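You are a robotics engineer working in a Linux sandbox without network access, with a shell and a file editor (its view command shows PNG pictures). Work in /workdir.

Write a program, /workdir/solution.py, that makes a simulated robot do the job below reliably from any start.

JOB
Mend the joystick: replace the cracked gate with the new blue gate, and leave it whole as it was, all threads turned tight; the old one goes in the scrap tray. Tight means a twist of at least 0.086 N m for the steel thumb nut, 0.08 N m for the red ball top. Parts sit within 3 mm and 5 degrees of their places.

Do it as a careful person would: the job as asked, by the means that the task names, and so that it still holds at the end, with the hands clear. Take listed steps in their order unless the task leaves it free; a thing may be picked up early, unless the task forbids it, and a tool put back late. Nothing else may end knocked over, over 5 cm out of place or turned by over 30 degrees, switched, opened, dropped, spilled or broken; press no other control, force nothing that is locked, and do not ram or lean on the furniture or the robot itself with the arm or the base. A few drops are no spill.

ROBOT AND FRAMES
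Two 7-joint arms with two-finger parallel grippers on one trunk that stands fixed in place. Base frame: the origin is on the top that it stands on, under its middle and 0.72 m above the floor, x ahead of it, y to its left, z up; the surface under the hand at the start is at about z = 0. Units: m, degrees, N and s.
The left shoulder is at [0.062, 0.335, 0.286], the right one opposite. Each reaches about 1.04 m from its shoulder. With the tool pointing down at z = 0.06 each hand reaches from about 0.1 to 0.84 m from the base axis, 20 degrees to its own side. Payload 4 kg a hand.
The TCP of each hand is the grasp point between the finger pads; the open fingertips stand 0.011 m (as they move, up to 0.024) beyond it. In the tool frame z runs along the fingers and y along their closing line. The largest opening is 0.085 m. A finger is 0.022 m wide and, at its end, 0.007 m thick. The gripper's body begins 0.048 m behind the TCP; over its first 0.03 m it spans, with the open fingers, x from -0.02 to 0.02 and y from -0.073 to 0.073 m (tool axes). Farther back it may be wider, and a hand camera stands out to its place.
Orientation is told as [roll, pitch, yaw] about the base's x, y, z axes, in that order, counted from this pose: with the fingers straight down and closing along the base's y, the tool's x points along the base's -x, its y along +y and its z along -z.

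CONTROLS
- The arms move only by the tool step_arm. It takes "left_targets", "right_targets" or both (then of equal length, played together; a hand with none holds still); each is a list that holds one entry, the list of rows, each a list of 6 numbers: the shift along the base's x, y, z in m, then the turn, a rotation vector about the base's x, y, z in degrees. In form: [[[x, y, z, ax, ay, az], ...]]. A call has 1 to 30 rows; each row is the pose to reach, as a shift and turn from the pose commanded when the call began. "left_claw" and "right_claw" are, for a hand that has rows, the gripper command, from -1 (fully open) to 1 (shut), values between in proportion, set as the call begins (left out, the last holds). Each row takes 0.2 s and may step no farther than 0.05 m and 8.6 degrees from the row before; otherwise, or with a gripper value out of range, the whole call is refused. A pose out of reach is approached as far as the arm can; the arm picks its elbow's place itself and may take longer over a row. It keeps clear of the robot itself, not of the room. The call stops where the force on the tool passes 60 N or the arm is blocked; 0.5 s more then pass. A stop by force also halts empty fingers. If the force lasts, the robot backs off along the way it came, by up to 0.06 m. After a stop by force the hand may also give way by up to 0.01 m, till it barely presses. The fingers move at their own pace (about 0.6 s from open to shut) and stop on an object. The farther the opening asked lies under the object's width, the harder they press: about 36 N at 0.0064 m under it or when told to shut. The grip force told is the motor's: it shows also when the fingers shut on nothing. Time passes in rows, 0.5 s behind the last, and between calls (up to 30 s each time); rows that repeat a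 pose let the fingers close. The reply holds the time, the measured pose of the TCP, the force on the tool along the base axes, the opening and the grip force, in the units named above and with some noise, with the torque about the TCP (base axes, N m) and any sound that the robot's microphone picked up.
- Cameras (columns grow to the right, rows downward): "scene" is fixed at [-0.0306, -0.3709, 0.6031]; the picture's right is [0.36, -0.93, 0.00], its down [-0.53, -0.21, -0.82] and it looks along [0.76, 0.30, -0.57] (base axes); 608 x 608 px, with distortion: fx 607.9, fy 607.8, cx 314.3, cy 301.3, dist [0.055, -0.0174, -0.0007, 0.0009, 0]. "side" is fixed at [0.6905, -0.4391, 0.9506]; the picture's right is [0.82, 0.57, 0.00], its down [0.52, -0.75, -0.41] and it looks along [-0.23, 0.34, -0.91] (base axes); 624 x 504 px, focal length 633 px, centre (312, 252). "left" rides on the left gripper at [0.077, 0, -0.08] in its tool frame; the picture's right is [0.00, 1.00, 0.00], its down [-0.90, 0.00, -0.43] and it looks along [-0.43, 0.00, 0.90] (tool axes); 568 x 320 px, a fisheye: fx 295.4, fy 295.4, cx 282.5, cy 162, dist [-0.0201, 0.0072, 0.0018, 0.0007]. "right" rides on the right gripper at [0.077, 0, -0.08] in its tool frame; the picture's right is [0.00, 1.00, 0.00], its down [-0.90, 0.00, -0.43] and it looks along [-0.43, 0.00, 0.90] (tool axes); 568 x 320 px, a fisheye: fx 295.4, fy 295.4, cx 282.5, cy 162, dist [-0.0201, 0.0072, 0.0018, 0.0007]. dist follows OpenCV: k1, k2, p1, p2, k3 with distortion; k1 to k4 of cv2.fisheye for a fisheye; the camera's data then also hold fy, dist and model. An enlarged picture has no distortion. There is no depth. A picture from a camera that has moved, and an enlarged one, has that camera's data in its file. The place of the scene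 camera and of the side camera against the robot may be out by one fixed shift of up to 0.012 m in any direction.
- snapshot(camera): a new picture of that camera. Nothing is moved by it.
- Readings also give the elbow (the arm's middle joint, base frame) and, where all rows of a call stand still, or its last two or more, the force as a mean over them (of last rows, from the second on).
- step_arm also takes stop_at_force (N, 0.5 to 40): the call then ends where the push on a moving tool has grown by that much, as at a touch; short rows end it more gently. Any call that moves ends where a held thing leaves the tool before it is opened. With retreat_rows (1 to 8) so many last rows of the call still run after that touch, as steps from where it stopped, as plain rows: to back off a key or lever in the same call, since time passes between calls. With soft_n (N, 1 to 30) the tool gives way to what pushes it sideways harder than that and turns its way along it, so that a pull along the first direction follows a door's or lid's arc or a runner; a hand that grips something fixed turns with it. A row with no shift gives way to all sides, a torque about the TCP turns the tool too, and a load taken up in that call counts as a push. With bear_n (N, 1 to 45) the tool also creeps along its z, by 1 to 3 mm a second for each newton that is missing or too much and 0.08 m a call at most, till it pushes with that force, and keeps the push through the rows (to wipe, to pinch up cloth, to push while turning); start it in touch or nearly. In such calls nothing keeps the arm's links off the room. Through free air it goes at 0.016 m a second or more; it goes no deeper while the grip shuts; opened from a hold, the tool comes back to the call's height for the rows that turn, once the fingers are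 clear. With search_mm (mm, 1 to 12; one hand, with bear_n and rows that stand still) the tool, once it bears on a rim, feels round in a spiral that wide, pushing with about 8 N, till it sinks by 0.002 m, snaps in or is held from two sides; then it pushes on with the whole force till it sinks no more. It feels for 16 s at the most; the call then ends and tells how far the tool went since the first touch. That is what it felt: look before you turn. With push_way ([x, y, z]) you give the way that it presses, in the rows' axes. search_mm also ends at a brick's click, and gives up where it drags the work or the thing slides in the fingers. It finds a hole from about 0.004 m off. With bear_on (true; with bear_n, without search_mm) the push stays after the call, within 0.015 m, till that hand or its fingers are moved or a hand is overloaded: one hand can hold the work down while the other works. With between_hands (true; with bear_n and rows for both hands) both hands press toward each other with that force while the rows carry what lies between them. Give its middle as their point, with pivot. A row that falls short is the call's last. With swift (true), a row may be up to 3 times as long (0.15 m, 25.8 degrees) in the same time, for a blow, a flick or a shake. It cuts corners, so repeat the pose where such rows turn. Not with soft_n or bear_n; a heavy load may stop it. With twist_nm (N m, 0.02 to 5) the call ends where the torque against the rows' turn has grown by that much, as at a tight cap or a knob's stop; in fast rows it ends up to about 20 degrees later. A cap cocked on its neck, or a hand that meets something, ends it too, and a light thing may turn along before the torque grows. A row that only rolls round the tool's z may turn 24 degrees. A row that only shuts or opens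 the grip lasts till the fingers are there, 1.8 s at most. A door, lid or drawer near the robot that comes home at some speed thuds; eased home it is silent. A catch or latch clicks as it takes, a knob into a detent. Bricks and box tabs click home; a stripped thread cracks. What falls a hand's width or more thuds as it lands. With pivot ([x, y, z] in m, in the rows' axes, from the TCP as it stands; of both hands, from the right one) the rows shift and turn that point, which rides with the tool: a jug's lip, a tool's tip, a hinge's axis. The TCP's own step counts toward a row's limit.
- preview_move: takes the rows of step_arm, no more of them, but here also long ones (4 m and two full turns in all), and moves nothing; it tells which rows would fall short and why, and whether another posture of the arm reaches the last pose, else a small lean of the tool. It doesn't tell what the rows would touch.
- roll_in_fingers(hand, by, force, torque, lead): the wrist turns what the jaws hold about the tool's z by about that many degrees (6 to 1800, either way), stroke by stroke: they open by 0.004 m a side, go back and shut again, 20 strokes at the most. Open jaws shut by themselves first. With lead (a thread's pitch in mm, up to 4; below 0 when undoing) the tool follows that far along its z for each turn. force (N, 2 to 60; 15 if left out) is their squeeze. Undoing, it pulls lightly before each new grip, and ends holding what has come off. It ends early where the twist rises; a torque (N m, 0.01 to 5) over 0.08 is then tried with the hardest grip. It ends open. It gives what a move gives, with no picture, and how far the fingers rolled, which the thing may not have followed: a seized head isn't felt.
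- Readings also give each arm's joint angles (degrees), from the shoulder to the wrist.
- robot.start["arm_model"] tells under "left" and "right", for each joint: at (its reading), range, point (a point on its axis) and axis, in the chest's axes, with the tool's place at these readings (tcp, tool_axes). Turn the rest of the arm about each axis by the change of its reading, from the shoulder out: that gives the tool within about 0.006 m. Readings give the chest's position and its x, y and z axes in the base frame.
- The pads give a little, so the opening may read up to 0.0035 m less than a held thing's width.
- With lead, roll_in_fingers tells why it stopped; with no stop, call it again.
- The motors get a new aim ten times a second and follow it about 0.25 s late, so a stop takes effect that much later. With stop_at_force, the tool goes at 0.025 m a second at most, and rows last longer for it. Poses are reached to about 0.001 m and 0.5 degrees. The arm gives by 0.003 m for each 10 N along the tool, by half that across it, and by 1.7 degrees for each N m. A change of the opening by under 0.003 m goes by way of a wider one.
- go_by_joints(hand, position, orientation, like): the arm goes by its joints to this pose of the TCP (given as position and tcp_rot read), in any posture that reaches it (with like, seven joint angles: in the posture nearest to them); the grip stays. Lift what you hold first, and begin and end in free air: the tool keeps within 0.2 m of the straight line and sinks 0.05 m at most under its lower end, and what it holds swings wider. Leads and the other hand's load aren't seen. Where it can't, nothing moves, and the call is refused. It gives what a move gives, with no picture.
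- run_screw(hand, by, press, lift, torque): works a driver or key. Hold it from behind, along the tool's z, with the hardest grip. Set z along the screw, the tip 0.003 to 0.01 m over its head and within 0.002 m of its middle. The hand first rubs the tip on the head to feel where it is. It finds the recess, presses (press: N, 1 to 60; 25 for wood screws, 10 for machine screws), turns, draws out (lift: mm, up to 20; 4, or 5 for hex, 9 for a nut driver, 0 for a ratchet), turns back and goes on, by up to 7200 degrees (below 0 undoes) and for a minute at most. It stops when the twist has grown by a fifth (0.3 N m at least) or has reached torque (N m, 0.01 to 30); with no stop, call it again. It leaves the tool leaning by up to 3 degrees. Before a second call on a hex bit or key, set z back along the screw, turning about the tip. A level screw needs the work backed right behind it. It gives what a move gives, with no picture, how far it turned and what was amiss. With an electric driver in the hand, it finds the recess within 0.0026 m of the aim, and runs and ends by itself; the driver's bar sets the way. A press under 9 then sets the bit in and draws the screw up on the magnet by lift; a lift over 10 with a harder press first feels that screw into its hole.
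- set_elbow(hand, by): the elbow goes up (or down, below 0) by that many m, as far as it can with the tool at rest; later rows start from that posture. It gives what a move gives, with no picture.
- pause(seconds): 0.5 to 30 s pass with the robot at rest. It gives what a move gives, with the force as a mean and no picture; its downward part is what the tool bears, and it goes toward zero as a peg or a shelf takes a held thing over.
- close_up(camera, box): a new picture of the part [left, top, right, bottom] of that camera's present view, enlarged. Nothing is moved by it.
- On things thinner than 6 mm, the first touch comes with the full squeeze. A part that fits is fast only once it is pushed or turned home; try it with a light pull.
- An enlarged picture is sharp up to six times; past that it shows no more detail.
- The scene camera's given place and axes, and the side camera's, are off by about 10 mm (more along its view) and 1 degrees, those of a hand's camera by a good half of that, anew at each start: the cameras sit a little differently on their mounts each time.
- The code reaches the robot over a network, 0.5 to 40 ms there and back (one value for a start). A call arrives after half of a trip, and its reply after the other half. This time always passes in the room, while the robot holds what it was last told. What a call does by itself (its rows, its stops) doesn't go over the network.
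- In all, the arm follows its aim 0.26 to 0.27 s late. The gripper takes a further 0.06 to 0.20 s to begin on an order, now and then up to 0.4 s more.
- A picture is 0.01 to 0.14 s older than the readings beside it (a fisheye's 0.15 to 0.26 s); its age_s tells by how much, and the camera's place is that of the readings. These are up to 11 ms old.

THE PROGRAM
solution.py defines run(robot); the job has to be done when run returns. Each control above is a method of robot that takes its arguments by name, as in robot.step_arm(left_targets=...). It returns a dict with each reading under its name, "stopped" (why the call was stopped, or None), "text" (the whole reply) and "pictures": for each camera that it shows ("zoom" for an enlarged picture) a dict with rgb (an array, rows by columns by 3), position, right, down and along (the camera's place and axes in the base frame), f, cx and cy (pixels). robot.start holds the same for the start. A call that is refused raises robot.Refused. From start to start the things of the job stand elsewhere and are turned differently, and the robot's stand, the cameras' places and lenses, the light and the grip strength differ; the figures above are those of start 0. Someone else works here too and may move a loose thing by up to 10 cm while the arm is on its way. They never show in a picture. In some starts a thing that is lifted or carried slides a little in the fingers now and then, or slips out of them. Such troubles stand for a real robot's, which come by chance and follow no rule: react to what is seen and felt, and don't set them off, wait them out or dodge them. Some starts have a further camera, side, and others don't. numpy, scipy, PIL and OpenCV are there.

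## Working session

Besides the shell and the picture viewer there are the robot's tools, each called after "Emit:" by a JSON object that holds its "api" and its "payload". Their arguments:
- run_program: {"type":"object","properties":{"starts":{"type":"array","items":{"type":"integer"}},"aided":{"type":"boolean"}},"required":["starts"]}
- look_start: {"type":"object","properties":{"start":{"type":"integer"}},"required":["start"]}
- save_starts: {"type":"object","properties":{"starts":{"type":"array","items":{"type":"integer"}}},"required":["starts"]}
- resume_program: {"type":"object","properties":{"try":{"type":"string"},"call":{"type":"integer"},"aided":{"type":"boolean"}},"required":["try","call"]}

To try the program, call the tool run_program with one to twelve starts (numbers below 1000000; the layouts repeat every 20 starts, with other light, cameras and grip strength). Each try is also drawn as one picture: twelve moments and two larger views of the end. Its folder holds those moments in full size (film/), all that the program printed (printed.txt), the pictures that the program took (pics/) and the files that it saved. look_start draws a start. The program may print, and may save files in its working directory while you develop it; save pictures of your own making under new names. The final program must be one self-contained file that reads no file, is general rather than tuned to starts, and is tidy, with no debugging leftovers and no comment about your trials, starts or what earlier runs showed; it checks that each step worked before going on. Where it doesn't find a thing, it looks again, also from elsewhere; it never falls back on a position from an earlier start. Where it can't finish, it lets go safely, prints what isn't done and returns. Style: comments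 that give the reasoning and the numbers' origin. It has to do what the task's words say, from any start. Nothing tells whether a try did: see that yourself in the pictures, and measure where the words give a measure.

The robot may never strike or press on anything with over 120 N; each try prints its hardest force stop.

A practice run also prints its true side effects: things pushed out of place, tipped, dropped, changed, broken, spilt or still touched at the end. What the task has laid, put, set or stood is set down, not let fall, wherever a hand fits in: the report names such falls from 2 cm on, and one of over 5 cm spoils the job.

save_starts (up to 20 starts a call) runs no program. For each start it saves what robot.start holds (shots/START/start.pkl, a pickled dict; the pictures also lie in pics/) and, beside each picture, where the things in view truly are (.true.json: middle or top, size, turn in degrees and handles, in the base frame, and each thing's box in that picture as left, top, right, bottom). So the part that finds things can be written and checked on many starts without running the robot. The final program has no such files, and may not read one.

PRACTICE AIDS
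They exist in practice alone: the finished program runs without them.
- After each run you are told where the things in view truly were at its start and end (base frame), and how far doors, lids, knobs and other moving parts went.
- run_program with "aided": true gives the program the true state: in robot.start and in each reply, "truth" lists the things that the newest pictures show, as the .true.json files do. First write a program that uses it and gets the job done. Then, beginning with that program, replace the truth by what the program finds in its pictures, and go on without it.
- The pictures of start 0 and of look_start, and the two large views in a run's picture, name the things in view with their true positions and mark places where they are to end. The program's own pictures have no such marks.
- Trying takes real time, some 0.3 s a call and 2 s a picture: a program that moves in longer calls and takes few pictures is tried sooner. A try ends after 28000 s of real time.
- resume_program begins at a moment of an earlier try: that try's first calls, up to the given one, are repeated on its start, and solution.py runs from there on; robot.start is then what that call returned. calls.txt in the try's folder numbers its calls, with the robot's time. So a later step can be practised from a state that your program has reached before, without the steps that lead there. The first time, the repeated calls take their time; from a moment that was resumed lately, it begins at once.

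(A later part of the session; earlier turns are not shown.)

```bash
cd /workdir; cmp solution.py dev/v4/solution_clean.py && echo same; ls runs | tail -15; ls runs/031_start413 runs/031_start413/pics | head -120; cat runs/031_start413/printed.txt | tail -30
```

```text
same
028_start298
029_start292
030_start292
031_start403
031_start404
031_start405
031_start406
031_start407
031_start408
031_start409
031_start410
031_start411
031_start412
031_start413
031_start414
runs/031_start413:
calls.txt
film
film.png
pics
printed.txt
solution.py

runs/031_start413/pics:
000_left.json
000_left.png
000_right.json
000_right.png
000_scene.json
000_scene.png
000_side.json
000_side.png
007_right.json
007_right.png
011_right.json
011_right.png
015_right.json
015_right.png
018_right.json
018_right.png
022_right.json
022_right.png
026_right.json
026_right.png
029_right.json
029_right.png
033_right.json
033_right.png
036_right.json
036_right.png
040_right.json
040_right.png
043_right.json
043_right.png
047_right.json
047_right.png
105_zoom.json
105_zoom.png
117_right.json
117_right.png
126_zoom.json
126_zoom.png
137_right.json
137_right.png
184_zoom.json
184_zoom.png
195_right.json
195_right.png
240_zoom.json
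240_zoom.png
252_right.json
252_right.png
258_zoom.json
258_zoom.png
270_zoom.json
270_zoom.png
273_right.json
273_right.png
279_zoom.json
279_zoom.png
288_right.json
288_right.png
291_zoom.json
291_zoom.png
294_zoom.json
294_zoom.png
297_zoom.json
297_zoom.png
300_zoom.json
300_zoom.png
310_right.json
310_right.png
313_zoom.json
313_zoom.png
316_zoom.json
316_zoom.png
319_zoom.json
319_zoom.png
322_zoom.json
322_zoom.png
332_right.json
332_right.png
335_zoom.json
335_zoom.png
338_zoom.json
338_zoom.png
341_zoom.json
341_zoom.png
344_zoom.json
344_zoom.png
354_right.json
354_right.png
357_zoom.json
357_zoom.png
360_zoom.json
360_zoom.png
363_zoom.json
363_zoom.png
366_zoom.json
366_zoom.png
370_right.json
370_right.png
373_zoom.json
373_zoom.png
376_zoom.json
376_zoom.png
379_zoom.json
379_zoom.png
383_zoom.json
383_zoom.png
386_zoom.json
386_zoom.png
389_zoom.json
389_zoom.png
393_zoom.json
Trouble with the cracked gate: it slipped out of the fingers.
Trouble with the cracked gate: the fingers met something over the cracked gate.
Trouble with the cracked gate: the fingers met something over the cracked gate.
Trouble with the cracked gate: the fingers met something over the cracked gate.
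Trouble with the cracked gate: the cracked gate was not found.
Trouble with the cracked gate: the fingers met something over the cracked gate.
Trouble with the cracked gate: the fingers met something over the cracked gate.
Trouble with the cracked gate: the fingers met something over the cracked gate.
Stopped: gave up on the cracked gate. Not done: lay the cracked gate in the scrap tray; fit the blue gate; fit the gate cover; fit the second thumb nut; fit the first thumb nut; fit the dust sleeve; fit the ball top; check the scrap tray.
```

View /workdir/runs/031_start413/film.png

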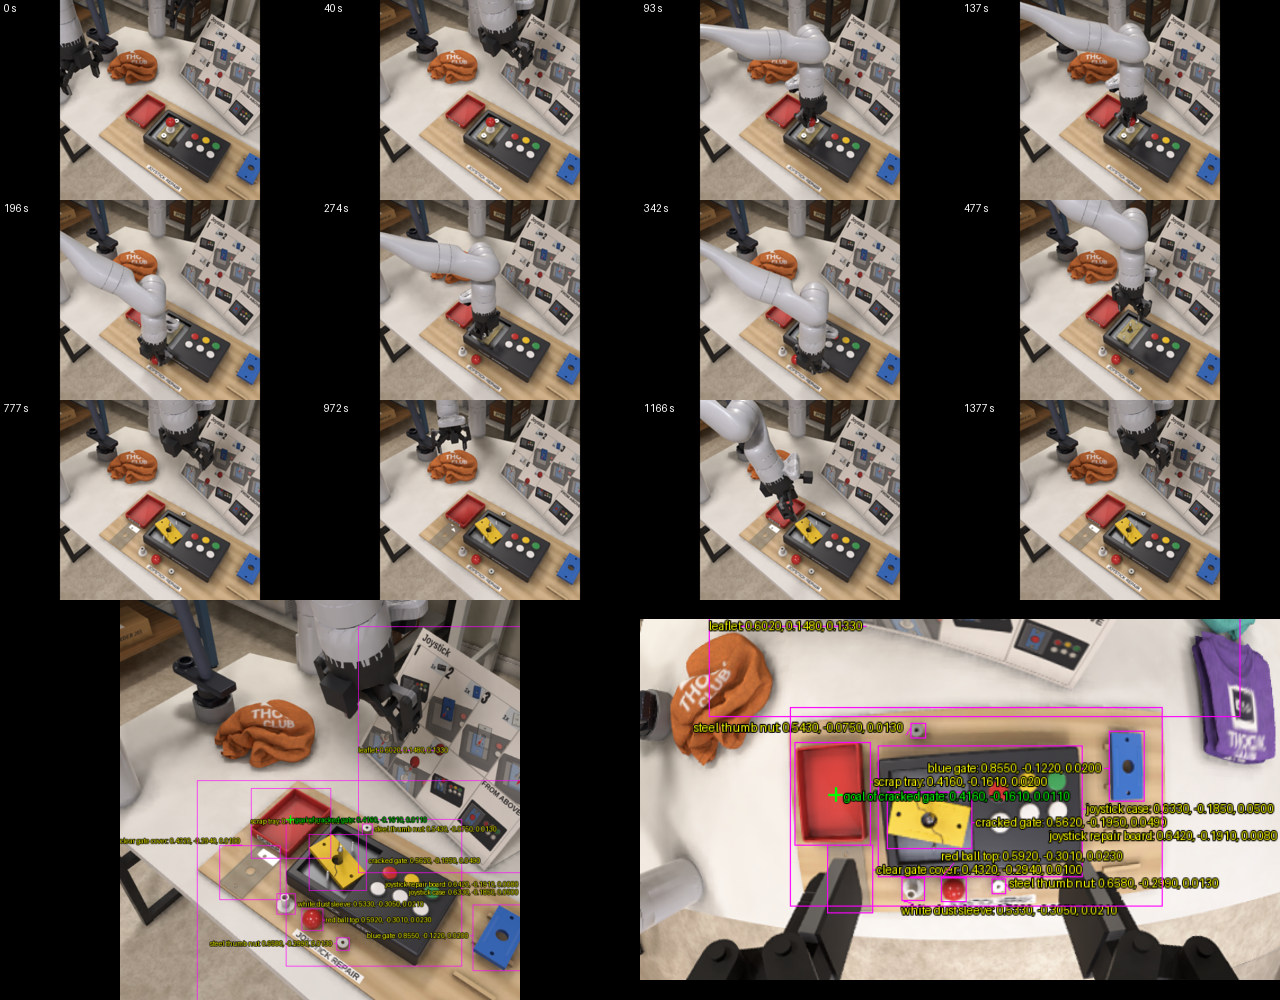

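View /workdir/runs/031_start414/film.png

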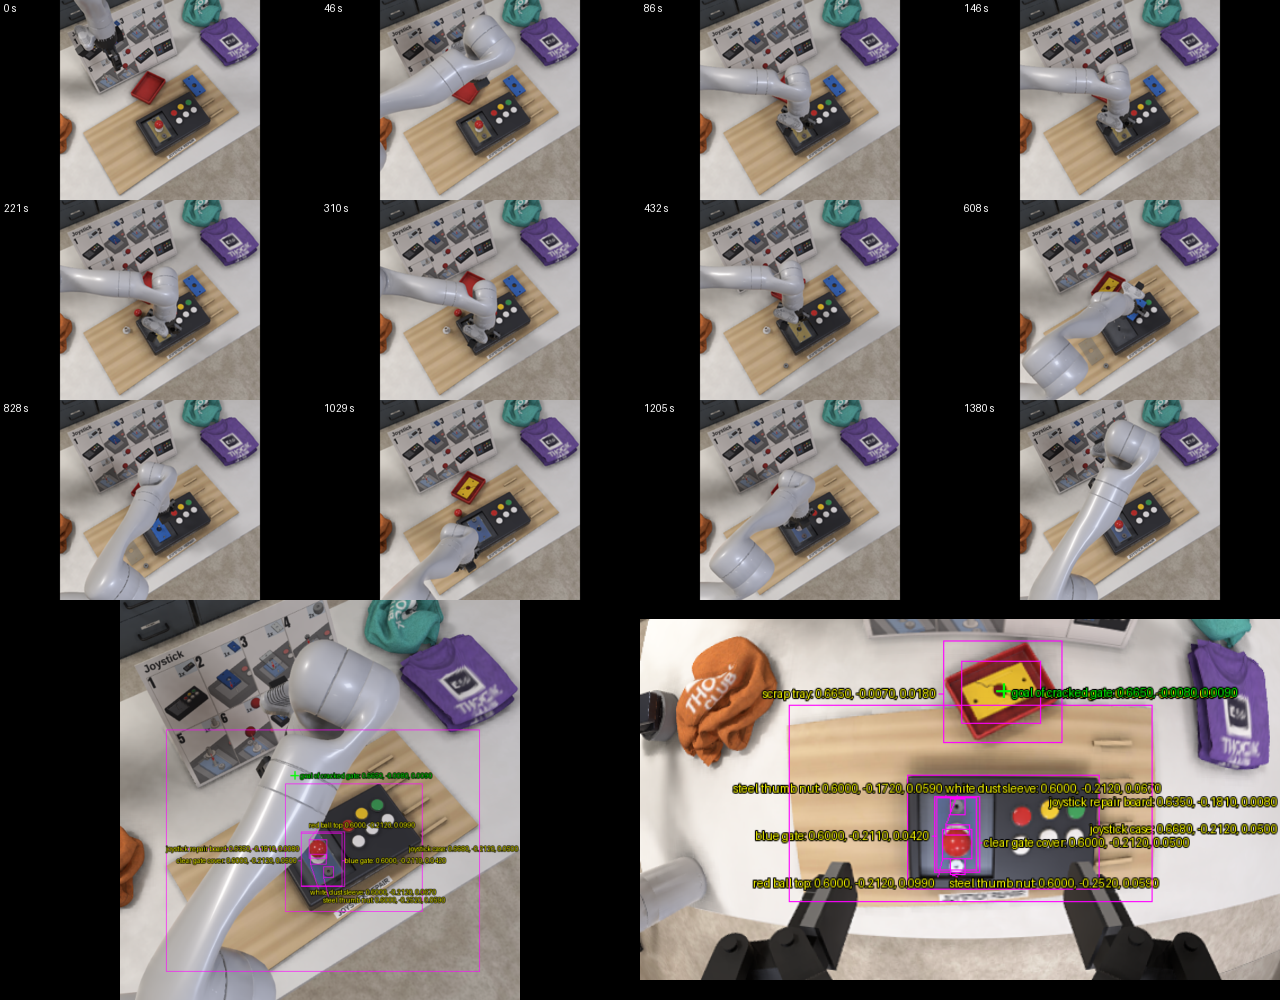

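```bash
cd /workdir; sed -n '255,420p' runs/031_start413/calls.txt | cut -c1-260
```

```text
255 549.7 s close_up
256 553.3 s step_arm
257 554.3 s pause
258 554.3 s close_up
259 588.7 s step_arm
260 592.2 s step_arm
261 593.5 s step_arm
262 594.4 s step_arm
263 596.0 s step_arm
264 596.9 s step_arm
265 599.9 s step_arm
266 600.9 s pause
267 600.9 s snapshot
268 602.5 s step_arm
269 603.6 s pause
270 603.6 s close_up
271 605.7 s step_arm
272 606.7 s pause
273 606.7 s close_up
274 612.1 s step_arm
275 613.1 s pause
276 613.2 s close_up
277 616.7 s step_arm
278 617.8 s pause
279 617.8 s close_up
280 653.5 s step_arm
281 657.1 s step_arm
282 658.4 s step_arm
283 659.3 s step_arm
284 660.9 s step_arm
285 661.8 s step_arm
286 664.8 s step_arm
287 665.8 s pause
288 665.8 s snapshot
289 667.4 s step_arm
290 668.4 s pause
291 668.5 s close_up
292 670.5 s step_arm
293 671.5 s pause
294 671.6 s close_up
295 677.1 s step_arm
296 678.2 s pause
297 678.2 s close_up
298 681.8 s step_arm
299 682.8 s pause
300 682.8 s close_up
301 715.0 s step_arm
302 718.5 s step_arm
303 719.7 s step_arm
304 720.6 s step_arm
305 722.2 s step_arm
306 723.1 s step_arm
307 726.9 s step_arm
308 727.9 s pause
309 727.9 s snapshot
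310 729.5 s step_arm
311 730.6 s pause
312 730.6 s close_up
313 732.5 s step_arm
314 733.5 s pause
315 733.6 s close_up
316 739.1 s step_arm
317 740.1 s pause
318 740.2 s close_up
319 743.7 s step_arm
320 744.8 s pause
321 744.8 s close_up
322 776.5 s step_arm
323 777.6 s pause
324 777.6 s snapshot
325 779.2 s step_arm
326 780.2 s pause
327 780.3 s close_up
328 785.6 s step_arm
329 786.7 s pause
330 786.7 s close_up
331 790.3 s step_arm
332 791.3 s pause
333 791.3 s close_up
334 825.7 s step_arm
335 826.7 s pause
336 826.7 s close_up
337 832.1 s step_arm
338 833.1 s pause
339 833.1 s close_up
340 836.7 s step_arm
341 837.7 s pause
342 837.7 s close_up
343 872.1 s step_arm
344 873.1 s pause
345 873.1 s close_up
346 878.7 s step_arm
347 879.7 s pause
348 879.8 s close_up
349 883.3 s step_arm
350 884.3 s pause
351 884.4 s close_up
352 916.5 s step_arm
353 917.5 s pause
354 917.6 s close_up
355 923.1 s step_arm
356 924.1 s pause
357 924.1 s close_up
358 927.7 s step_arm
359 928.7 s pause
360 928.8 s close_up
361 962.1 s step_arm
362 963.1 s pause
363 963.2 s snapshot
364 966.0 s step_arm
365 967.0 s pause
366 967.1 s close_up
367 972.4 s step_arm
368 973.4 s pause
369 973.5 s close_up
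370 976.4 s step_arm
371 977.5 s pause
372 977.5 s close_up
373 1010.7 s step_arm
374 1011.7 s pause
375 1011.7 s snapshot
376 1015.1 s step_arm
377 1016.1 s pause
378 1016.2 s close_up
379 1021.5 s step_arm
380 1022.6 s pause
381 1022.6 s close_up
382 1025.5 s step_arm
383 1026.6 s pause
384 1026.6 s close_up
385 1058.8 s step_arm
386 1059.8 s pause
387 1059.8 s snapshot
388 1061.5 s step_arm
389 1062.5 s pause
390 1062.5 s close_up
391 1068.1 s step_arm
392 1069.1 s pause
393 1069.1 s close_up
394 1072.7 s step_arm
395 1073.7 s pause
396 1073.7 s close_up
397 1107.9 s step_arm
398 1108.9 s pause
399 1109.0 s close_up
400 1114.3 s step_arm
401 1115.3 s pause
402 1115.4 s close_up
403 1118.9 s step_arm
404 1120.0 s pause
405 1120.0 s close_up
406 1154.3 s step_arm
407 1155.4 s pause
408 1155.4 s close_up
409 1160.8 s step_arm
410 1161.8 s pause
411 1161.8 s close_up
412 1165.4 s step_arm
413 1166.4 s pause
414 1166.4 s close_up
415 1197.2 s step_arm
416 1199.7 s step_arm
417 1200.8 s pause
418 1200.8 s snapshot
419 1202.4 s step_arm
420 1203.4 s pause
```

```bash
cd /workdir; wc -l dev/*.py | tail -60; cat dev/job.py
```

```text
   240 dev/arm.py
   253 dev/bench.py
    22 dev/dbg.py
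    13 dev/e1.py
    27 dev/e10.py
   190 dev/e2.py
   240 dev/e3.py
    42 dev/e4.py
    30 dev/e5.py
    36 dev/e6.py
    10 dev/e7.py
    52 dev/e8.py
    14 dev/e9.py
     4 dev/ed.py
   197 dev/fallen.py
    79 dev/head.py
   737 dev/job.py
   653 dev/job_v1.py
    18 dev/l1.py
     8 dev/off.py
   221 dev/see.py
    18 dev/slides.py
    66 dev/t1.py
    12 dev/t10.py
     9 dev/t11.py
    14 dev/t12.py
    22 dev/t13.py
    19 dev/t14.py
    29 dev/t15.py
    13 dev/t16.py
    24 dev/t17.py
    13 dev/t18.py
    10 dev/t19.py
    16 dev/t2.py
    13 dev/t20.py
     9 dev/t21.py
    10 dev/t22.py
    11 dev/t23.py
    17 dev/t24.py
    18 dev/t25.py
    14 dev/t26.py
    27 dev/t27.py
    39 dev/t28.py
    32 dev/t29.py
    34 dev/t3.py
    17 dev/t30.py
     5 dev/t31.py
    26 dev/t32.py
    12 dev/t4.py
    23 dev/t5.py
     9 dev/t6.py
    18 dev/t7.py
    12 dev/t8.py
    20 dev/t9.py
   338 dev/things.py
    23 dev/unused.py
    26 dev/v0.py
    65 dev/x0.py
  4169 total
# --------------------------------------------------------------------------- the job

# The camera's place in the case's frame, its yaw against the case and its lean. Opposite yaws
# part the mount's shift from the case's place, and different leans and heights part its turn.
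CALIBRATION_VIEWS = [((0.06, 0.06, 0.35), -90, 0), ((0.05, 0, 0.26), -250, 20),
                     ((0.07, -0.04, 0.235), -270, 0), ((0.17, 0, 0.27), -180, 0),
                     ((0.04, 0.11, 0.22), -90, -15), ((0, 0.077, 0.24), -90, 0)]

# One reading of the twist has 0.025 N m of noise, so the mean of the three highest is used. From
# 0.15 on, that is beyond what noise adds to the 0.086 asked for; the goal leaves more to spare.
TWIST_PROOF, TWIST_GOAL = 0.15, 0.22


class Job(Bench):
    def __init__(self, robot):
        super().__init__()
        self.robot, self.arm = robot, Arm(robot, "right")
        self.mount, self.carry_gap = np.zeros(6), CARRY_GAP
        # What is held, and how: its origin in the hand's frame, and its tilt, skew and roll.
        self.held, self.grasp = None, None
        self.first_views, self.doubts = [], []
        self.swings = itertools.cycle((30, -25, 0))  # a repeated look is taken from other sides

    # ----------------------------------------------------------------------- getting about

    def rise(self):
        """Straight up to travel height; False if the hand or its load is held back."""
        arm = self.arm
        if arm.aim[2] > TRAVEL_Z - 0.01:
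            return True
        # A part may be guided until it has left the shaft; the bare fingers are free after 2 cm.
        free = max(arm.aim[2] + 0.02, SHAFT_TOP_Z + 0.03 if self.held else 0)
        return arm.feel_to([*arm.aim[:2], min(free, TRAVEL_Z)], 6) and arm.move([*arm.aim[:2], TRAVEL_Z])

    def travel(self, to, angles, width=None):
        """At travel height or above, to the place over this one."""
        if not self.rise():
            raise Unfinished("the hand is held back")
        pose = [*to[:2], max(to[2], TRAVEL_Z)], (wrist_yaw(angles[0], to), *angles[1:])
        with suppress(OutOfReach):
            self.arm.move(*pose, width)
            if not self.arm.is_twisted():
                return
        # A move by the joints may dip and swing wide, so it begins high up.
        with suppress(OutOfReach):
            self.arm.move(HOME)
        self.arm.go_home()
        self.arm.move(*pose, width)

    def place_camera(self, eye, *angles):
        self.travel(eye - tool_axes(attitude(*angles)) @ CAMERA_AT, angles,
                    None if self.held else FULL_OPENING)

    # ----------------------------------------------------------------------- looking

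    def look(self, box=None):
        """A picture is up to 0.26 s older than the pose that goes with it, so the hand rests first."""
        self.arm.wait()
        if self.arm.aim[2] > TRAVEL_Z - 0.01:
            self.arm.note_landing()
        if box is None:
            reply = self.robot.snapshot(camera="right")
        else:
            reply = self.robot.close_up(camera="right", box=box)
        keep(self, reply, box)  #DEV
        return View(reply["pictures"]["right" if box is None else "zoom"], self.mount)

    def close_views(self, point, count, *stance):
        for pose in self.viewpoints(point, *stance)[:count]:
            with suppress(OutOfReach):  # a picture from nearby does as well
                self.travel(*pose, FULL_OPENING)
            yield self.look(MIDDLE)

    def surveys(self):
        """Pictures of the whole work area from several places, the first from high over its middle."""
        for eye in [(0.6, -0.12, 0.48), (0.5, -0.22, 0.34), (0.7, -0.22, 0.34), (0.58, -0.05, 0.34)]:
            self.place_camera(np.array(eye), *HOME_ANGLES)
            yield self.look()

    def calibrate(self):
        """Find the case and the camera's true mount together, from views round the buttons. The
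        mount is given to 6 mm or so, and the studs need less than one."""
        self.arm.go_home()
        for overview in self.surveys():
            pose = spot_case(overview, *WORK_AREA)
            if pose is None:
                continue
            views = [overview]
            for eye, yaw, lean in CALIBRATION_VIEWS:
                self.place_camera(place(pose, eye), pose[2] + yaw, lean)
                views.append(self.look())
            middle = place(pose, BUTTONS.mean(axis=0))[:2]
            rough = [(view, spot_case(view, middle, (0.09, 0.09))) for view in views]
            sightings = [(view, see_buttons(view, guess, 0.005)) for view, guess in rough
                         if guess is not None]
            sightings = [(view, pairs) for view, pairs in sightings if len(pairs) >= 3]
            if len(sightings) < 5:
                continue
            pose, mount, _ = adjust(sightings, pose, self.mount, True)
            sightings = [(view, see_buttons(view, pose, 0.001) + see_stack(view, pose))
                         for view, _ in sightings]
            if min(len(pairs) for _, pairs in sightings) < 3:
                continue
            pose, mount, miss = adjust(sightings, pose, mount, True)
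            log("CAL", pose, mount, miss, [len(p) for _, p in sightings])  #DEV
            # Marks are found to 0.2 pixels; views that disagree by more saw the case move.
            if miss < 0.4:
                self.mount = mount
                return self.set_case(pose)
        raise Unfinished("the joystick was not found")

    def check_case(self, part):
        """Go over a part's seat and measure the case anew: it stands loose, and may have moved."""
        pose, search = self.case, self.surveys()
        for _ in range(6):
            if self.held:
                self.travel(*self.hand_pose(place(pose, part.seat), pose[2]))
            else:
                self.travel(place(pose, part.seat), (pose[2] - 90, 0), part.width + 0.01)
            view = self.look()
            pairs = see_buttons(view, pose, 0.004)
            if len(pairs) >= 5:
                exact, _, miss = adjust([(view, pairs)], pose, self.mount, False)
                log("CASE", np.round(exact * [1000, 1000, 1], 2), len(pairs), round(miss, 2))  #DEV
                if miss < 0.5:
                    return self.set_case(exact)
            rough = spot_case(view, pose[:2], (0.28, 0.2))
            if rough is None or level_distance(rough, pose) < 0.002:
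                rough = spot_case(next(search, view), *WORK_AREA)
            pose = pose if rough is None else rough
        raise Unfinished("the case was not found again")

    def case_has_stayed(self):
        """From low down, too few buttons show to measure the case, but enough to tell a shift."""
        view = self.look()
        misses = []
        for button, pixel in see_buttons(view, self.case, 0.003):
            at = place(self.case, button)
            misses.append(np.linalg.norm(view.project(at) - pixel) / view.pixels_per_metre(at))
        log("STAYED", np.round(np.array(misses) * 1000, 2))  #DEV
        return len(misses) >= 3 and np.median(misses) < 0.0007

    def sightings(self, thing, view, around, half, levels):
        found = thing.search(view, around[:2], half, levels, lambda point: self.floor(thing, point))
        log("SEARCH", thing.name, [(round(s, 2), np.round(a * 1000, 1).tolist(), round(float(y), 1)) for s, a, y in found[:3]])  #DEV
        # In a single view, the leaflet's pictures of a thing look like the thing.
        return [(share, at, yaw) for share, at, yaw in found
                if thing is self.board or self.could_be(thing, at) and self.before_leaflet(at) > -0.02]

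    def inspect(self, thing, point):
        """Look closely round a point; True if the thing stands there, and its place is then noted."""
        for _ in range(2):
            levels = [self.floor(thing, point)]
            found = [sighting for view in self.close_views(point, 1)
                     for sighting in self.sightings(thing, view, point, (0.1, 0.1), levels)]
            if not found or found[0][0] < 0.7 * thing.needs:
                return False
            share, at, yaw = found[0]
            if share >= thing.needs and level_distance(at, point) < 0.03:
                thing.lay(at, thing.nearest_yaw(yaw))
                return True
            point = at
        return False

    def locate(self, thing):
        """Find it upright: where it was last, else closely at each likely place on the table."""
        likely = (at for view in self.surveys()
                  for share, at, _ in self.sightings(thing, view, *WORK_AREA, (0.01, CASE_Z))[:3]
                  if share > 0.6 * thing.needs)
        return any(self.inspect(thing, at) for at in itertools.chain([thing.at], likely) if at is not None)

    def inspect_fallen(self, part, suspect):
        """Look round a point from three sides; True if the part lies there, in whatever way. A plate
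        is looked at from 6 cm further up, so that all of it shows even if it leans on the shaft."""
        point = suspect
        for _ in range(2):
            stance = 0.0 if part.round else 0.06, next(self.swings)
            views = list(self.close_views(np.array([*point[:2], 0.04]), 3, *stance))
            poses = fallen_poses(part, views, point, self) if len(views) > 1 else []
            log("FALLEN", part.name, np.round(point * 1000), *(f"| {a:.2f} {np.round((p + r.apply(part.middle)) * 1000, 1)} t{np.degrees(np.arccos(r.apply(up(1))[2].clip(-1, 1))):.0f} {self.could_lie(part, p, r):d}" for a, p, r in poses[:5]))  #DEV
            agreement, at, rot = next((pose for pose in poses if self.could_lie(part, *pose[1:])),
                                      (0, point, None))
            # In the middle of the pictures, a nut on its side agrees by 0.5, a steep cover by 0.44, and
            # all else by more. Chance gives as much, so less is believed far from where it was sought.
            needs = (0.43 if part.round else 0.41) + min(level_distance(at, suspect), 0.13)
            if agreement > needs and level_distance(at, point) < 0.035:
                part.lay_as_seen(views, at, rot, self.floor(part, at))
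                return True
            if agreement < needs - 0.1 or level_distance(at, point) < 0.02:
                return False
            point = at
        return False

    def locate_fallen(self, part):
        """Find it however it lies: where it was last, else wherever the table has changed since
        the beginning and no other part accounts for that, else on the stack."""
        if self.inspect_fallen(part, part.at):
            return
        tried, others = [], [other for other in self.parts if other is not part]
        for then, now in zip(self.first_views, self.surveys()):
            points = sorted(changes(then, now, others), key=lambda at: level_distance(at, part.at))
            for point in (*points[:4], place(self.case, part.seat)):
                if all(level_distance(point, at) > 0.03 for at in tried):
                    tried.append(point)
                    if self.inspect_fallen(part, point):
                        return
        part.failed_grips.clear()
        raise Unfinished(f"the {part.name} was not found")

    def take_stock(self):
        """Find everything before anything is taken apart."""
        self.first_views = list(self.surveys())
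        for view in self.first_views:
            found = self.sightings(self.board, view, self.case, (0.45, 0.32), [0.0])
            if found and found[0][0] >= self.board.needs:
                self.board.lay(*found[0][1:])
                break
        else:
            raise Unfinished("the board was not found")
        for thing in (self.tray, self.new_gate):
            found = self.sightings(thing, view, *WORK_AREA, [0.01])
            if found and found[0][0] >= thing.needs:
                thing.lay(*found[0][1:])
            elif not self.locate(thing):
                raise Unfinished(f"the {thing.name} was not found")

    # ----------------------------------------------------------------------- what is held

    def held_pose(self, grasp):
        return self.arm.position + self.arm.rot.apply(grasp[:3]), self.arm.rot * turn_in_hand(*grasp[3:])

    @property
    def held_at(self):
        return self.held_pose(self.grasp)[0]

    def measure_grasp(self, resting=False):
        """See how the part sits in the fingers; False if it isn't seen as it should be.

        One picture can't tell a shift along the fingers from one across them. While the part
        still rests, its height is known and the picture gives the other; later, gravity can only
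        have drawn it down, or a push up."""
        view = self.look(FINGERS)
        if resting:
            way, shifts = attitude(self.arm.yaw).apply([1, 0, 0]), np.arange(-4, 4.1, 0.5)
            spread = [0.001, 0.0005, 2e-5, 0.1, 0.2, 0.001]
        else:
            way, shifts = up(1), np.arange(-9, 7.1, 0.5)
            spread = [0.0001, 0.0002, 0.001, 0.3, 0.1, 0.001]
        nudge = np.array([*self.arm.rot.inv().apply(way), 0, 0, 0]) / 1000
        grasp, share = self.held.fit(view, self.held_pose, [self.grasp + s * nudge for s in shifts],
                                     spread, 0.001)
        log("GRASP", self.held.name, resting, np.round(self.grasp * [1e3, 1e3, 1e3, 1, 1, 1], 2), np.round((grasp - self.grasp) * [1e3, 1e3, 1e3, 1, 1, 1], 2), round(share, 2))  #DEV
        # The fingers hide up to a third of the outline.
        if share >= 0.8 * self.held.needs:
            self.grasp = grasp
            return True
        return False

    def level_attitude(self, yaw):
        """The hand's angles that hold the part as level as it can, and turned like this. A plate
        that is held by its faces is banked by 18 degrees, so that it tips face up when let go."""
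        tilt, skew, roll = np.clip(self.grasp[3], *LEAN_RANGE), *self.grasp[4:]
< truncated lines 322-488 >
...shift, angles in ((shift, angles) for shift in shifts for angles in stances):
            tcp, way = tcp_for_tips(top, angles, 0), np.outer([0, 0.5, 1], shift)
            # Nothing is pressed on where it lies on a button, or would come to.
            gap = part.distance(place(self.case, BUTTONS) - way[:, None]).min()
            if ((top[2] < WELL_Z or gap > BUTTON_RADIUS)
                    and all(self.hand_fits(part, tcp + step, angles, 0) for step in way)):
                log("DRAG", part.name, shift, np.round(angles))  #DEV
                part.astray = True
                self.travel(tcp, angles, 0)
                self.arm.feel_to(tcp - up(0.004), force=3)
                rows = [[*shift * share, 0, 0, 0] for share in np.linspace(0, 1, 30)]
                self.arm.play(rows, bear_n=6, push_way=[0, 0, -1])
                return
        part.failed_grips.clear()
        raise Unfinished(f"there is no way to get at the {part.name}")

    def find(self, part):
        """See to it that a part is on its seat, or stands upright where the fingers can take it.

        A fallen part is pinched as it lies and stood aside, which takes two goes from upside down."""
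        if part.on_stack and not part.astray:
            return
        for attempt in range(12):
            if part.astray or not self.locate(part):
                self.locate_fallen(part)
            part.on_stack = self.is_seated(part)
            if part.on_stack or self.is_scrapped(part) or self.usual_grips(part):
                part.astray = False
                return
            if attempt < 3 and self.swivel(part):
                continue
            if pinch := self.open_pinch(part):
                log("PINCH", part.name, np.round(pinch[0] * 1000, 1), np.round(pinch[1]), round(pinch[2]), pinch[3])  #DEV
                self.grip(part, *pinch)
                self.put_aside(part)
                part.astray = True
            else:
                self.drag(part)
        raise Unfinished(f"the {part.name} could not be stood upright")

    def take(self, part):
        """Get hold of a part that has been found, and free it from its thread."""
        log("== take", part.name)  #DEV
        if part.on_stack:
            self.check_case(part)
        if part.on_stack and part.pitch:
            self.unscrew(part)
            self.measure_grasp()
        else:
            grip = part.grip_from_above(part.yaw - 90) if part.on_stack else self.usual_grips(part)[0]
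            self.grip(part, *grip)
            self.measure_grasp(resting=True)
        part.on_stack = False

    # ----------------------------------------------------------------------- threads

    def stroke_ends(self, part):
        """The yaws between which the wrist can turn there: the clockwise end first."""
        middle = outward_yaw(place(self.case, part.seat))
        return middle - 160, middle + 160

    def regrip(self, part, turns_out, yaw):
        """Let go of a part that is so many turns off its seat, turn back, and hold it again."""
        at = place(self.case, part.seat) + up(part.pitch * np.clip(turns_out, 0, THREAD_TURNS))
        self.held = None
        self.arm.move(at + up(part.hold + tip_length(part.width)), width=part.width + 0.009, rest=2)
        self.arm.note_landing()
        self.arm.roll(self.arm.yaw - yaw)
        self.clasp(part, part.width)
        self.grasp[:3] = 0, 0, at[2] - self.arm.position[2]

    def is_held_by_thread(self):
        """A light pull; the arm gives 1.2 mm before it feels 4 N."""
        return not self.arm.feel_to(self.arm.aim + up(0.006), step=0.001)

    def unscrew(self, part):
        begin, end = self.stroke_ends(part)
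        self.arm.roll(self.arm.yaw - begin)
        self.grip(part, *part.grip_from_above(self.arm.yaw))
        turns = 0.0
        for _ in range(THREAD_TURNS + 5):
            turns -= self.arm.roll(self.arm.yaw - end) / 360
            if not self.is_held_by_thread() and self.arm.feel_to(self.arm.aim + up(0.008), 6):
                log("UNSCREWED", round(turns, 2))  #DEV
                return
            self.regrip(part, turns, begin)
        raise Unfinished(f"the {part.name} does not come off its thread")

    def tighten(self, part):
        """Turn on in small steps, and return the twist that the part withstood. It is read right
        after each step, while the hand still turns; at rest it ebbs away.

        The ball runs up against a hard stop, so it goes by single degrees. The nut's twist grows
        over some 35 degrees, and a weak grip cams over its corners, one every 45 degrees."""
        step, count = (1.0, 30) if part is self.ball else (3.0, 45)
        twists = []
        for _ in range(count):
            self.arm.roll(step)
            twists.append(self.arm.read("ft_torque")[2])
            twist = np.mean(sorted(twists)[-3:])
            if twist >= TWIST_GOAL or twists[-1] >= 1.5 * TWIST_GOAL:
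                break
        return twist

    def screw_home(self, part):
        arm = self.arm
        end, begin = self.stroke_ends(part)
        turns = arm.roll(arm.yaw - end, bear_n=3, twist_nm=0.07) / 360
        if not self.is_held_by_thread():
            raise Unfinished(f"the {part.name} did not catch its thread")
        part.on_stack, twists = True, []
        for _ in range(THREAD_TURNS + 6):
            self.regrip(part, THREAD_TURNS - turns, begin)
            # A fast stroke ends 20 degrees late, which is too late for the ball's hard stop.
            pace = 8 if part is self.ball and turns > THREAD_TURNS - 2 else 23
            turns += arm.roll(arm.yaw - end, pace, twist_nm=0.07) / 360
            if arm.reply["stopped"]:
                self.regrip(part, THREAD_TURNS - turns, begin)
                twists.append(self.tighten(part))
                log("TIGHT", part.name, round(turns, 2), twists)  #DEV
                if twists[-1] >= TWIST_PROOF or len(twists) == 4:
                    break
        # Where it stopped at another count of turns, it must at least be seen on its seat.
        if not (twists and abs(turns - THREAD_TURNS) < 0.3
                or self.measure_grasp() and abs(self.held_at[2] - part.seat[2]) < 0.0025):
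            raise Unfinished(f"the {part.name} did not run down to its seat")
        if max(twists, default=0) < TWIST_PROOF:
            self.doubts.append(f"the {part.name} was not felt to be tight")

    # ----------------------------------------------------------------------- putting together

    def settle(self, goal, yaw):
        """Bring the part within 0.35 mm of the line through the goal, and within 0.4 degrees.

        Each move lands with a scatter of its own, but the readings are exact and a creep keeps
        the line. So the hand bobs by 2 mm until a landing is good."""
        arm = self.arm
        yaw, lean, _ = self.level_attitude(yaw)
        for attempt in range(16):
            askew = not self.held.round and abs(wrap(arm.read("tcp_rot")[2] - yaw)) > 0.4
            if askew:
                arm.aim_rot = arm.rot
            elif level_distance(self.held_at, goal) < 0.00035:
                break
            tcp = goal - arm.rot.apply(self.grasp[:3]) + up(0.002 * (attempt % 2 == 0))
            arm.move(tcp, (wrist_yaw(yaw, tcp), lean) if askew else None, rest=2)
            arm.note_landing()
        log("SETTLED", attempt, np.round((self.held_at - goal) * 1000, 2))  #DEV

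    def slide_on(self, part):
        """Creep down with 3 N until the part is as low as it goes. Where it sticks on a tip or a
        shoulder, feel round in a spiral of 2 mm, lightly enough to leave the case standing."""
        arm, spirals = self.arm, 0
        press = dict(bear_n=3, push_way=[0, 0, -1])
        while True:
            before = self.held_at[2]
            # With 3 N it creeps about 1 mm a row.
            arm.play(np.zeros((int(np.clip((before - part.drop_height) * 1000 + 3, 5, 30)), 6)), **press)
            log("CREEP", round(self.held_at[2] * 1000, 1))  #DEV
            if self.held_at[2] < part.drop_height + 0.001:
                return
            if before - self.held_at[2] > 0.001:
                continue
            # It may be home after all, having slid down in the fingers. Pictures tell that to 2 mm,
            # and the least that any tip holds a part up by is the ball's 3 mm.
            self.measure_grasp()
            if self.held_at[2] < part.drop_height + 0.0023:
                return
            if spirals == 3:
                if part.pitch and self.held_at[2] < part.entry + 0.002:
                    return  # a turn will show whether it is on its thread
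                raise Unfinished(f"the {part.name} does not slide on")
            spirals += 1
            steps = np.arange(1, 29)
            path = 0.0022 * np.minimum(steps / 22, 1) * np.exp(1j * (0.7 * steps + 2 * spirals))
            arm.play([[p.real, p.imag, 0, 0, 0, 0] for p in (*path, 0j, 0j)], **press)

    # ----------------------------------------------------------------------- the steps

    def remove(self, part):
        """Take a part off the stack and lay it aside."""
        if part.on_stack or part.astray:
            self.find(part)
            self.take(part)
            self.put_aside(part)

    def scrap(self, part):
        """Lay the cracked gate in the tray, and look again until it is seen lying there."""
        for _ in range(3):
            if not self.locate(self.tray):
                raise Unfinished("the scrap tray was not found")
            self.find(part)
            if self.is_scrapped(part):
                return
            self.take(part)
            spot = self.tray.at + up(TRAY_WALL)
            # The tray fits the gate either way round; the camera goes on the side with more room.
            self.set_down(spot, max(self.tray.yaw, self.tray.yaw + 180, key=lambda yaw: min(
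                0.03, self.before_leaflet(spot + attitude(yaw).apply([0, CAMERA_AT[0], 0])))))
        raise Unfinished(f"the {part.name} is not in the tray")

    def fit(self, part):
        """Put a part in its place on the stack, and screw it tight if it has a thread."""
        if not part.astray:  # a fallen one may hide the buttons
            self.check_case(part)
        self.find(part)
        self.take(part)
        log("== fit", part.name)  #DEV
        if part.round and self.level_attitude(0)[1]:
            raise Unfinished(f"the {part.name} is not held upright")
        goal = place(self.case, [*part.seat[:2], part.entry + 0.006])
        self.carry(*self.hand_pose(goal, self.case[2]))
        if not self.case_has_stayed():
            self.check_case(part)
            goal = place(self.case, [*part.seat[:2], part.entry + 0.006])
        if not self.measure_grasp():
            raise Unfinished(f"the {part.name} sits askew in the fingers")
        tcp, angles = self.hand_pose(goal, self.case[2])
        self.arm.move([*tcp[:2], self.arm.aim[2]], (wrist_yaw(angles[0], tcp), *angles[1:]))
        if not self.arm.feel_to(tcp):
            raise Unfinished(f"the {part.name} met something over its place")
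        self.arm.note_landing()
        self.settle(goal, self.case[2])
        self.slide_on(part)
        # Only round its studs or its shaft can a part be this low and still in line.
        if level_distance(self.held_at, goal) > 0.003 or self.held_at[2] < part.seat[2] - 0.004:
            raise Unfinished(f"the {part.name} went beside its place")
        if part.pitch:
            self.screw_home(part)
        self.release()
        part.on_stack, part.astray = True, False
        self.set_case(self.case)

    # ----------------------------------------------------------------------- the whole of it

    def get_clear(self):
        """After a failed step, go up: with the part if it comes freely, else without it."""
        with suppress(Unfinished):
            if self.held and self.arm.load and self.rise():
                return
        self.release()
        self.rise()

    def recover(self, part):
        """Get the hand free and empty. A part that is set down and gripped anew sits squarely again."""
        self.get_clear()
        with suppress(Unfinished):  # a knock may have moved the case, or a fallen plate hide it
            self.check_case(part)
        if self.held and self.arm.load:
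            self.measure_grasp()
            self.put_aside(self.held)
        elif self.held:
            self.release()

    def persist(self, step, part):
        """Do a step; after a failure, start it afresh from wherever things then are."""
        for failures in range(8):
            try:
                if failures:
                    self.recover(part)
                    # If it goes wrong again, the part may not lie as it is thought to.
                    part.astray |= failures > 1
                return step(part)
            except (Unfinished, self.robot.Refused) as trouble:
                log("!! TROUBLE", part.name, trouble)  #DEV
                print(f"Trouble with the {part.name}: {trouble}.")
        raise Unfinished(f"gave up on the {part.name}")

    def steps(self):
        """Last down is first up, so no part lies in the way of the fingers for another."""
        stack = [self.cover, *self.nuts[::-1], self.sleeve, self.ball]
        return [*((f"take off the {part.name}", self.remove, part) for part in stack[::-1]),
                ("lay the cracked gate in the scrap tray", self.scrap, self.old_gate),
                *((f"fit the {part.name}", self.fit, part) for part in (self.new_gate, *stack)),
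                ("check the scrap tray", self.scrap, self.old_gate)]

    def withdraw(self):
        """Set down whatever is still held, and leave the hand open, high over the work."""
        for attempt in range(4):
            with suppress(Unfinished, self.robot.Refused):
                if self.held and attempt < 2:
                    self.recover(self.held)
                elif self.held:  # with no way to a free place, it goes down where it is
                    self.arm.feel_to([*self.arm.aim[:2], 0], force=3)
                self.release()
                return self.travel(HOME, HOME_ANGLES)


def run(robot):
    # The left hand starts over the leaflet, where the right one's wrist would meet it.
    left = Arm(robot, "left")
    for stop in ([*left.aim[:2], 0.4], [0.36, 0.3, 0.42]):
        with suppress(Unfinished):  # with a joint at its end, it gets as near as it can
            left.move(stop)
    job = Job(robot)
    to_do = job.steps()
    try:
        job.calibrate()
        job.take_stock()
        while to_do:
            job.persist(*to_do[0][1:])
            to_do.pop(0)
    except (Unfinished, robot.Refused) as trouble:
        print(f"Stopped: {trouble}. Not done: {'; '.join(name for name, *_ in to_do)}.")
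    job.withdraw()
    for doubt in job.doubts:
        print(f"Not sure: {doubt}.")
    if not to_do and not job.doubts:
        print("The joystick is mended.")
```

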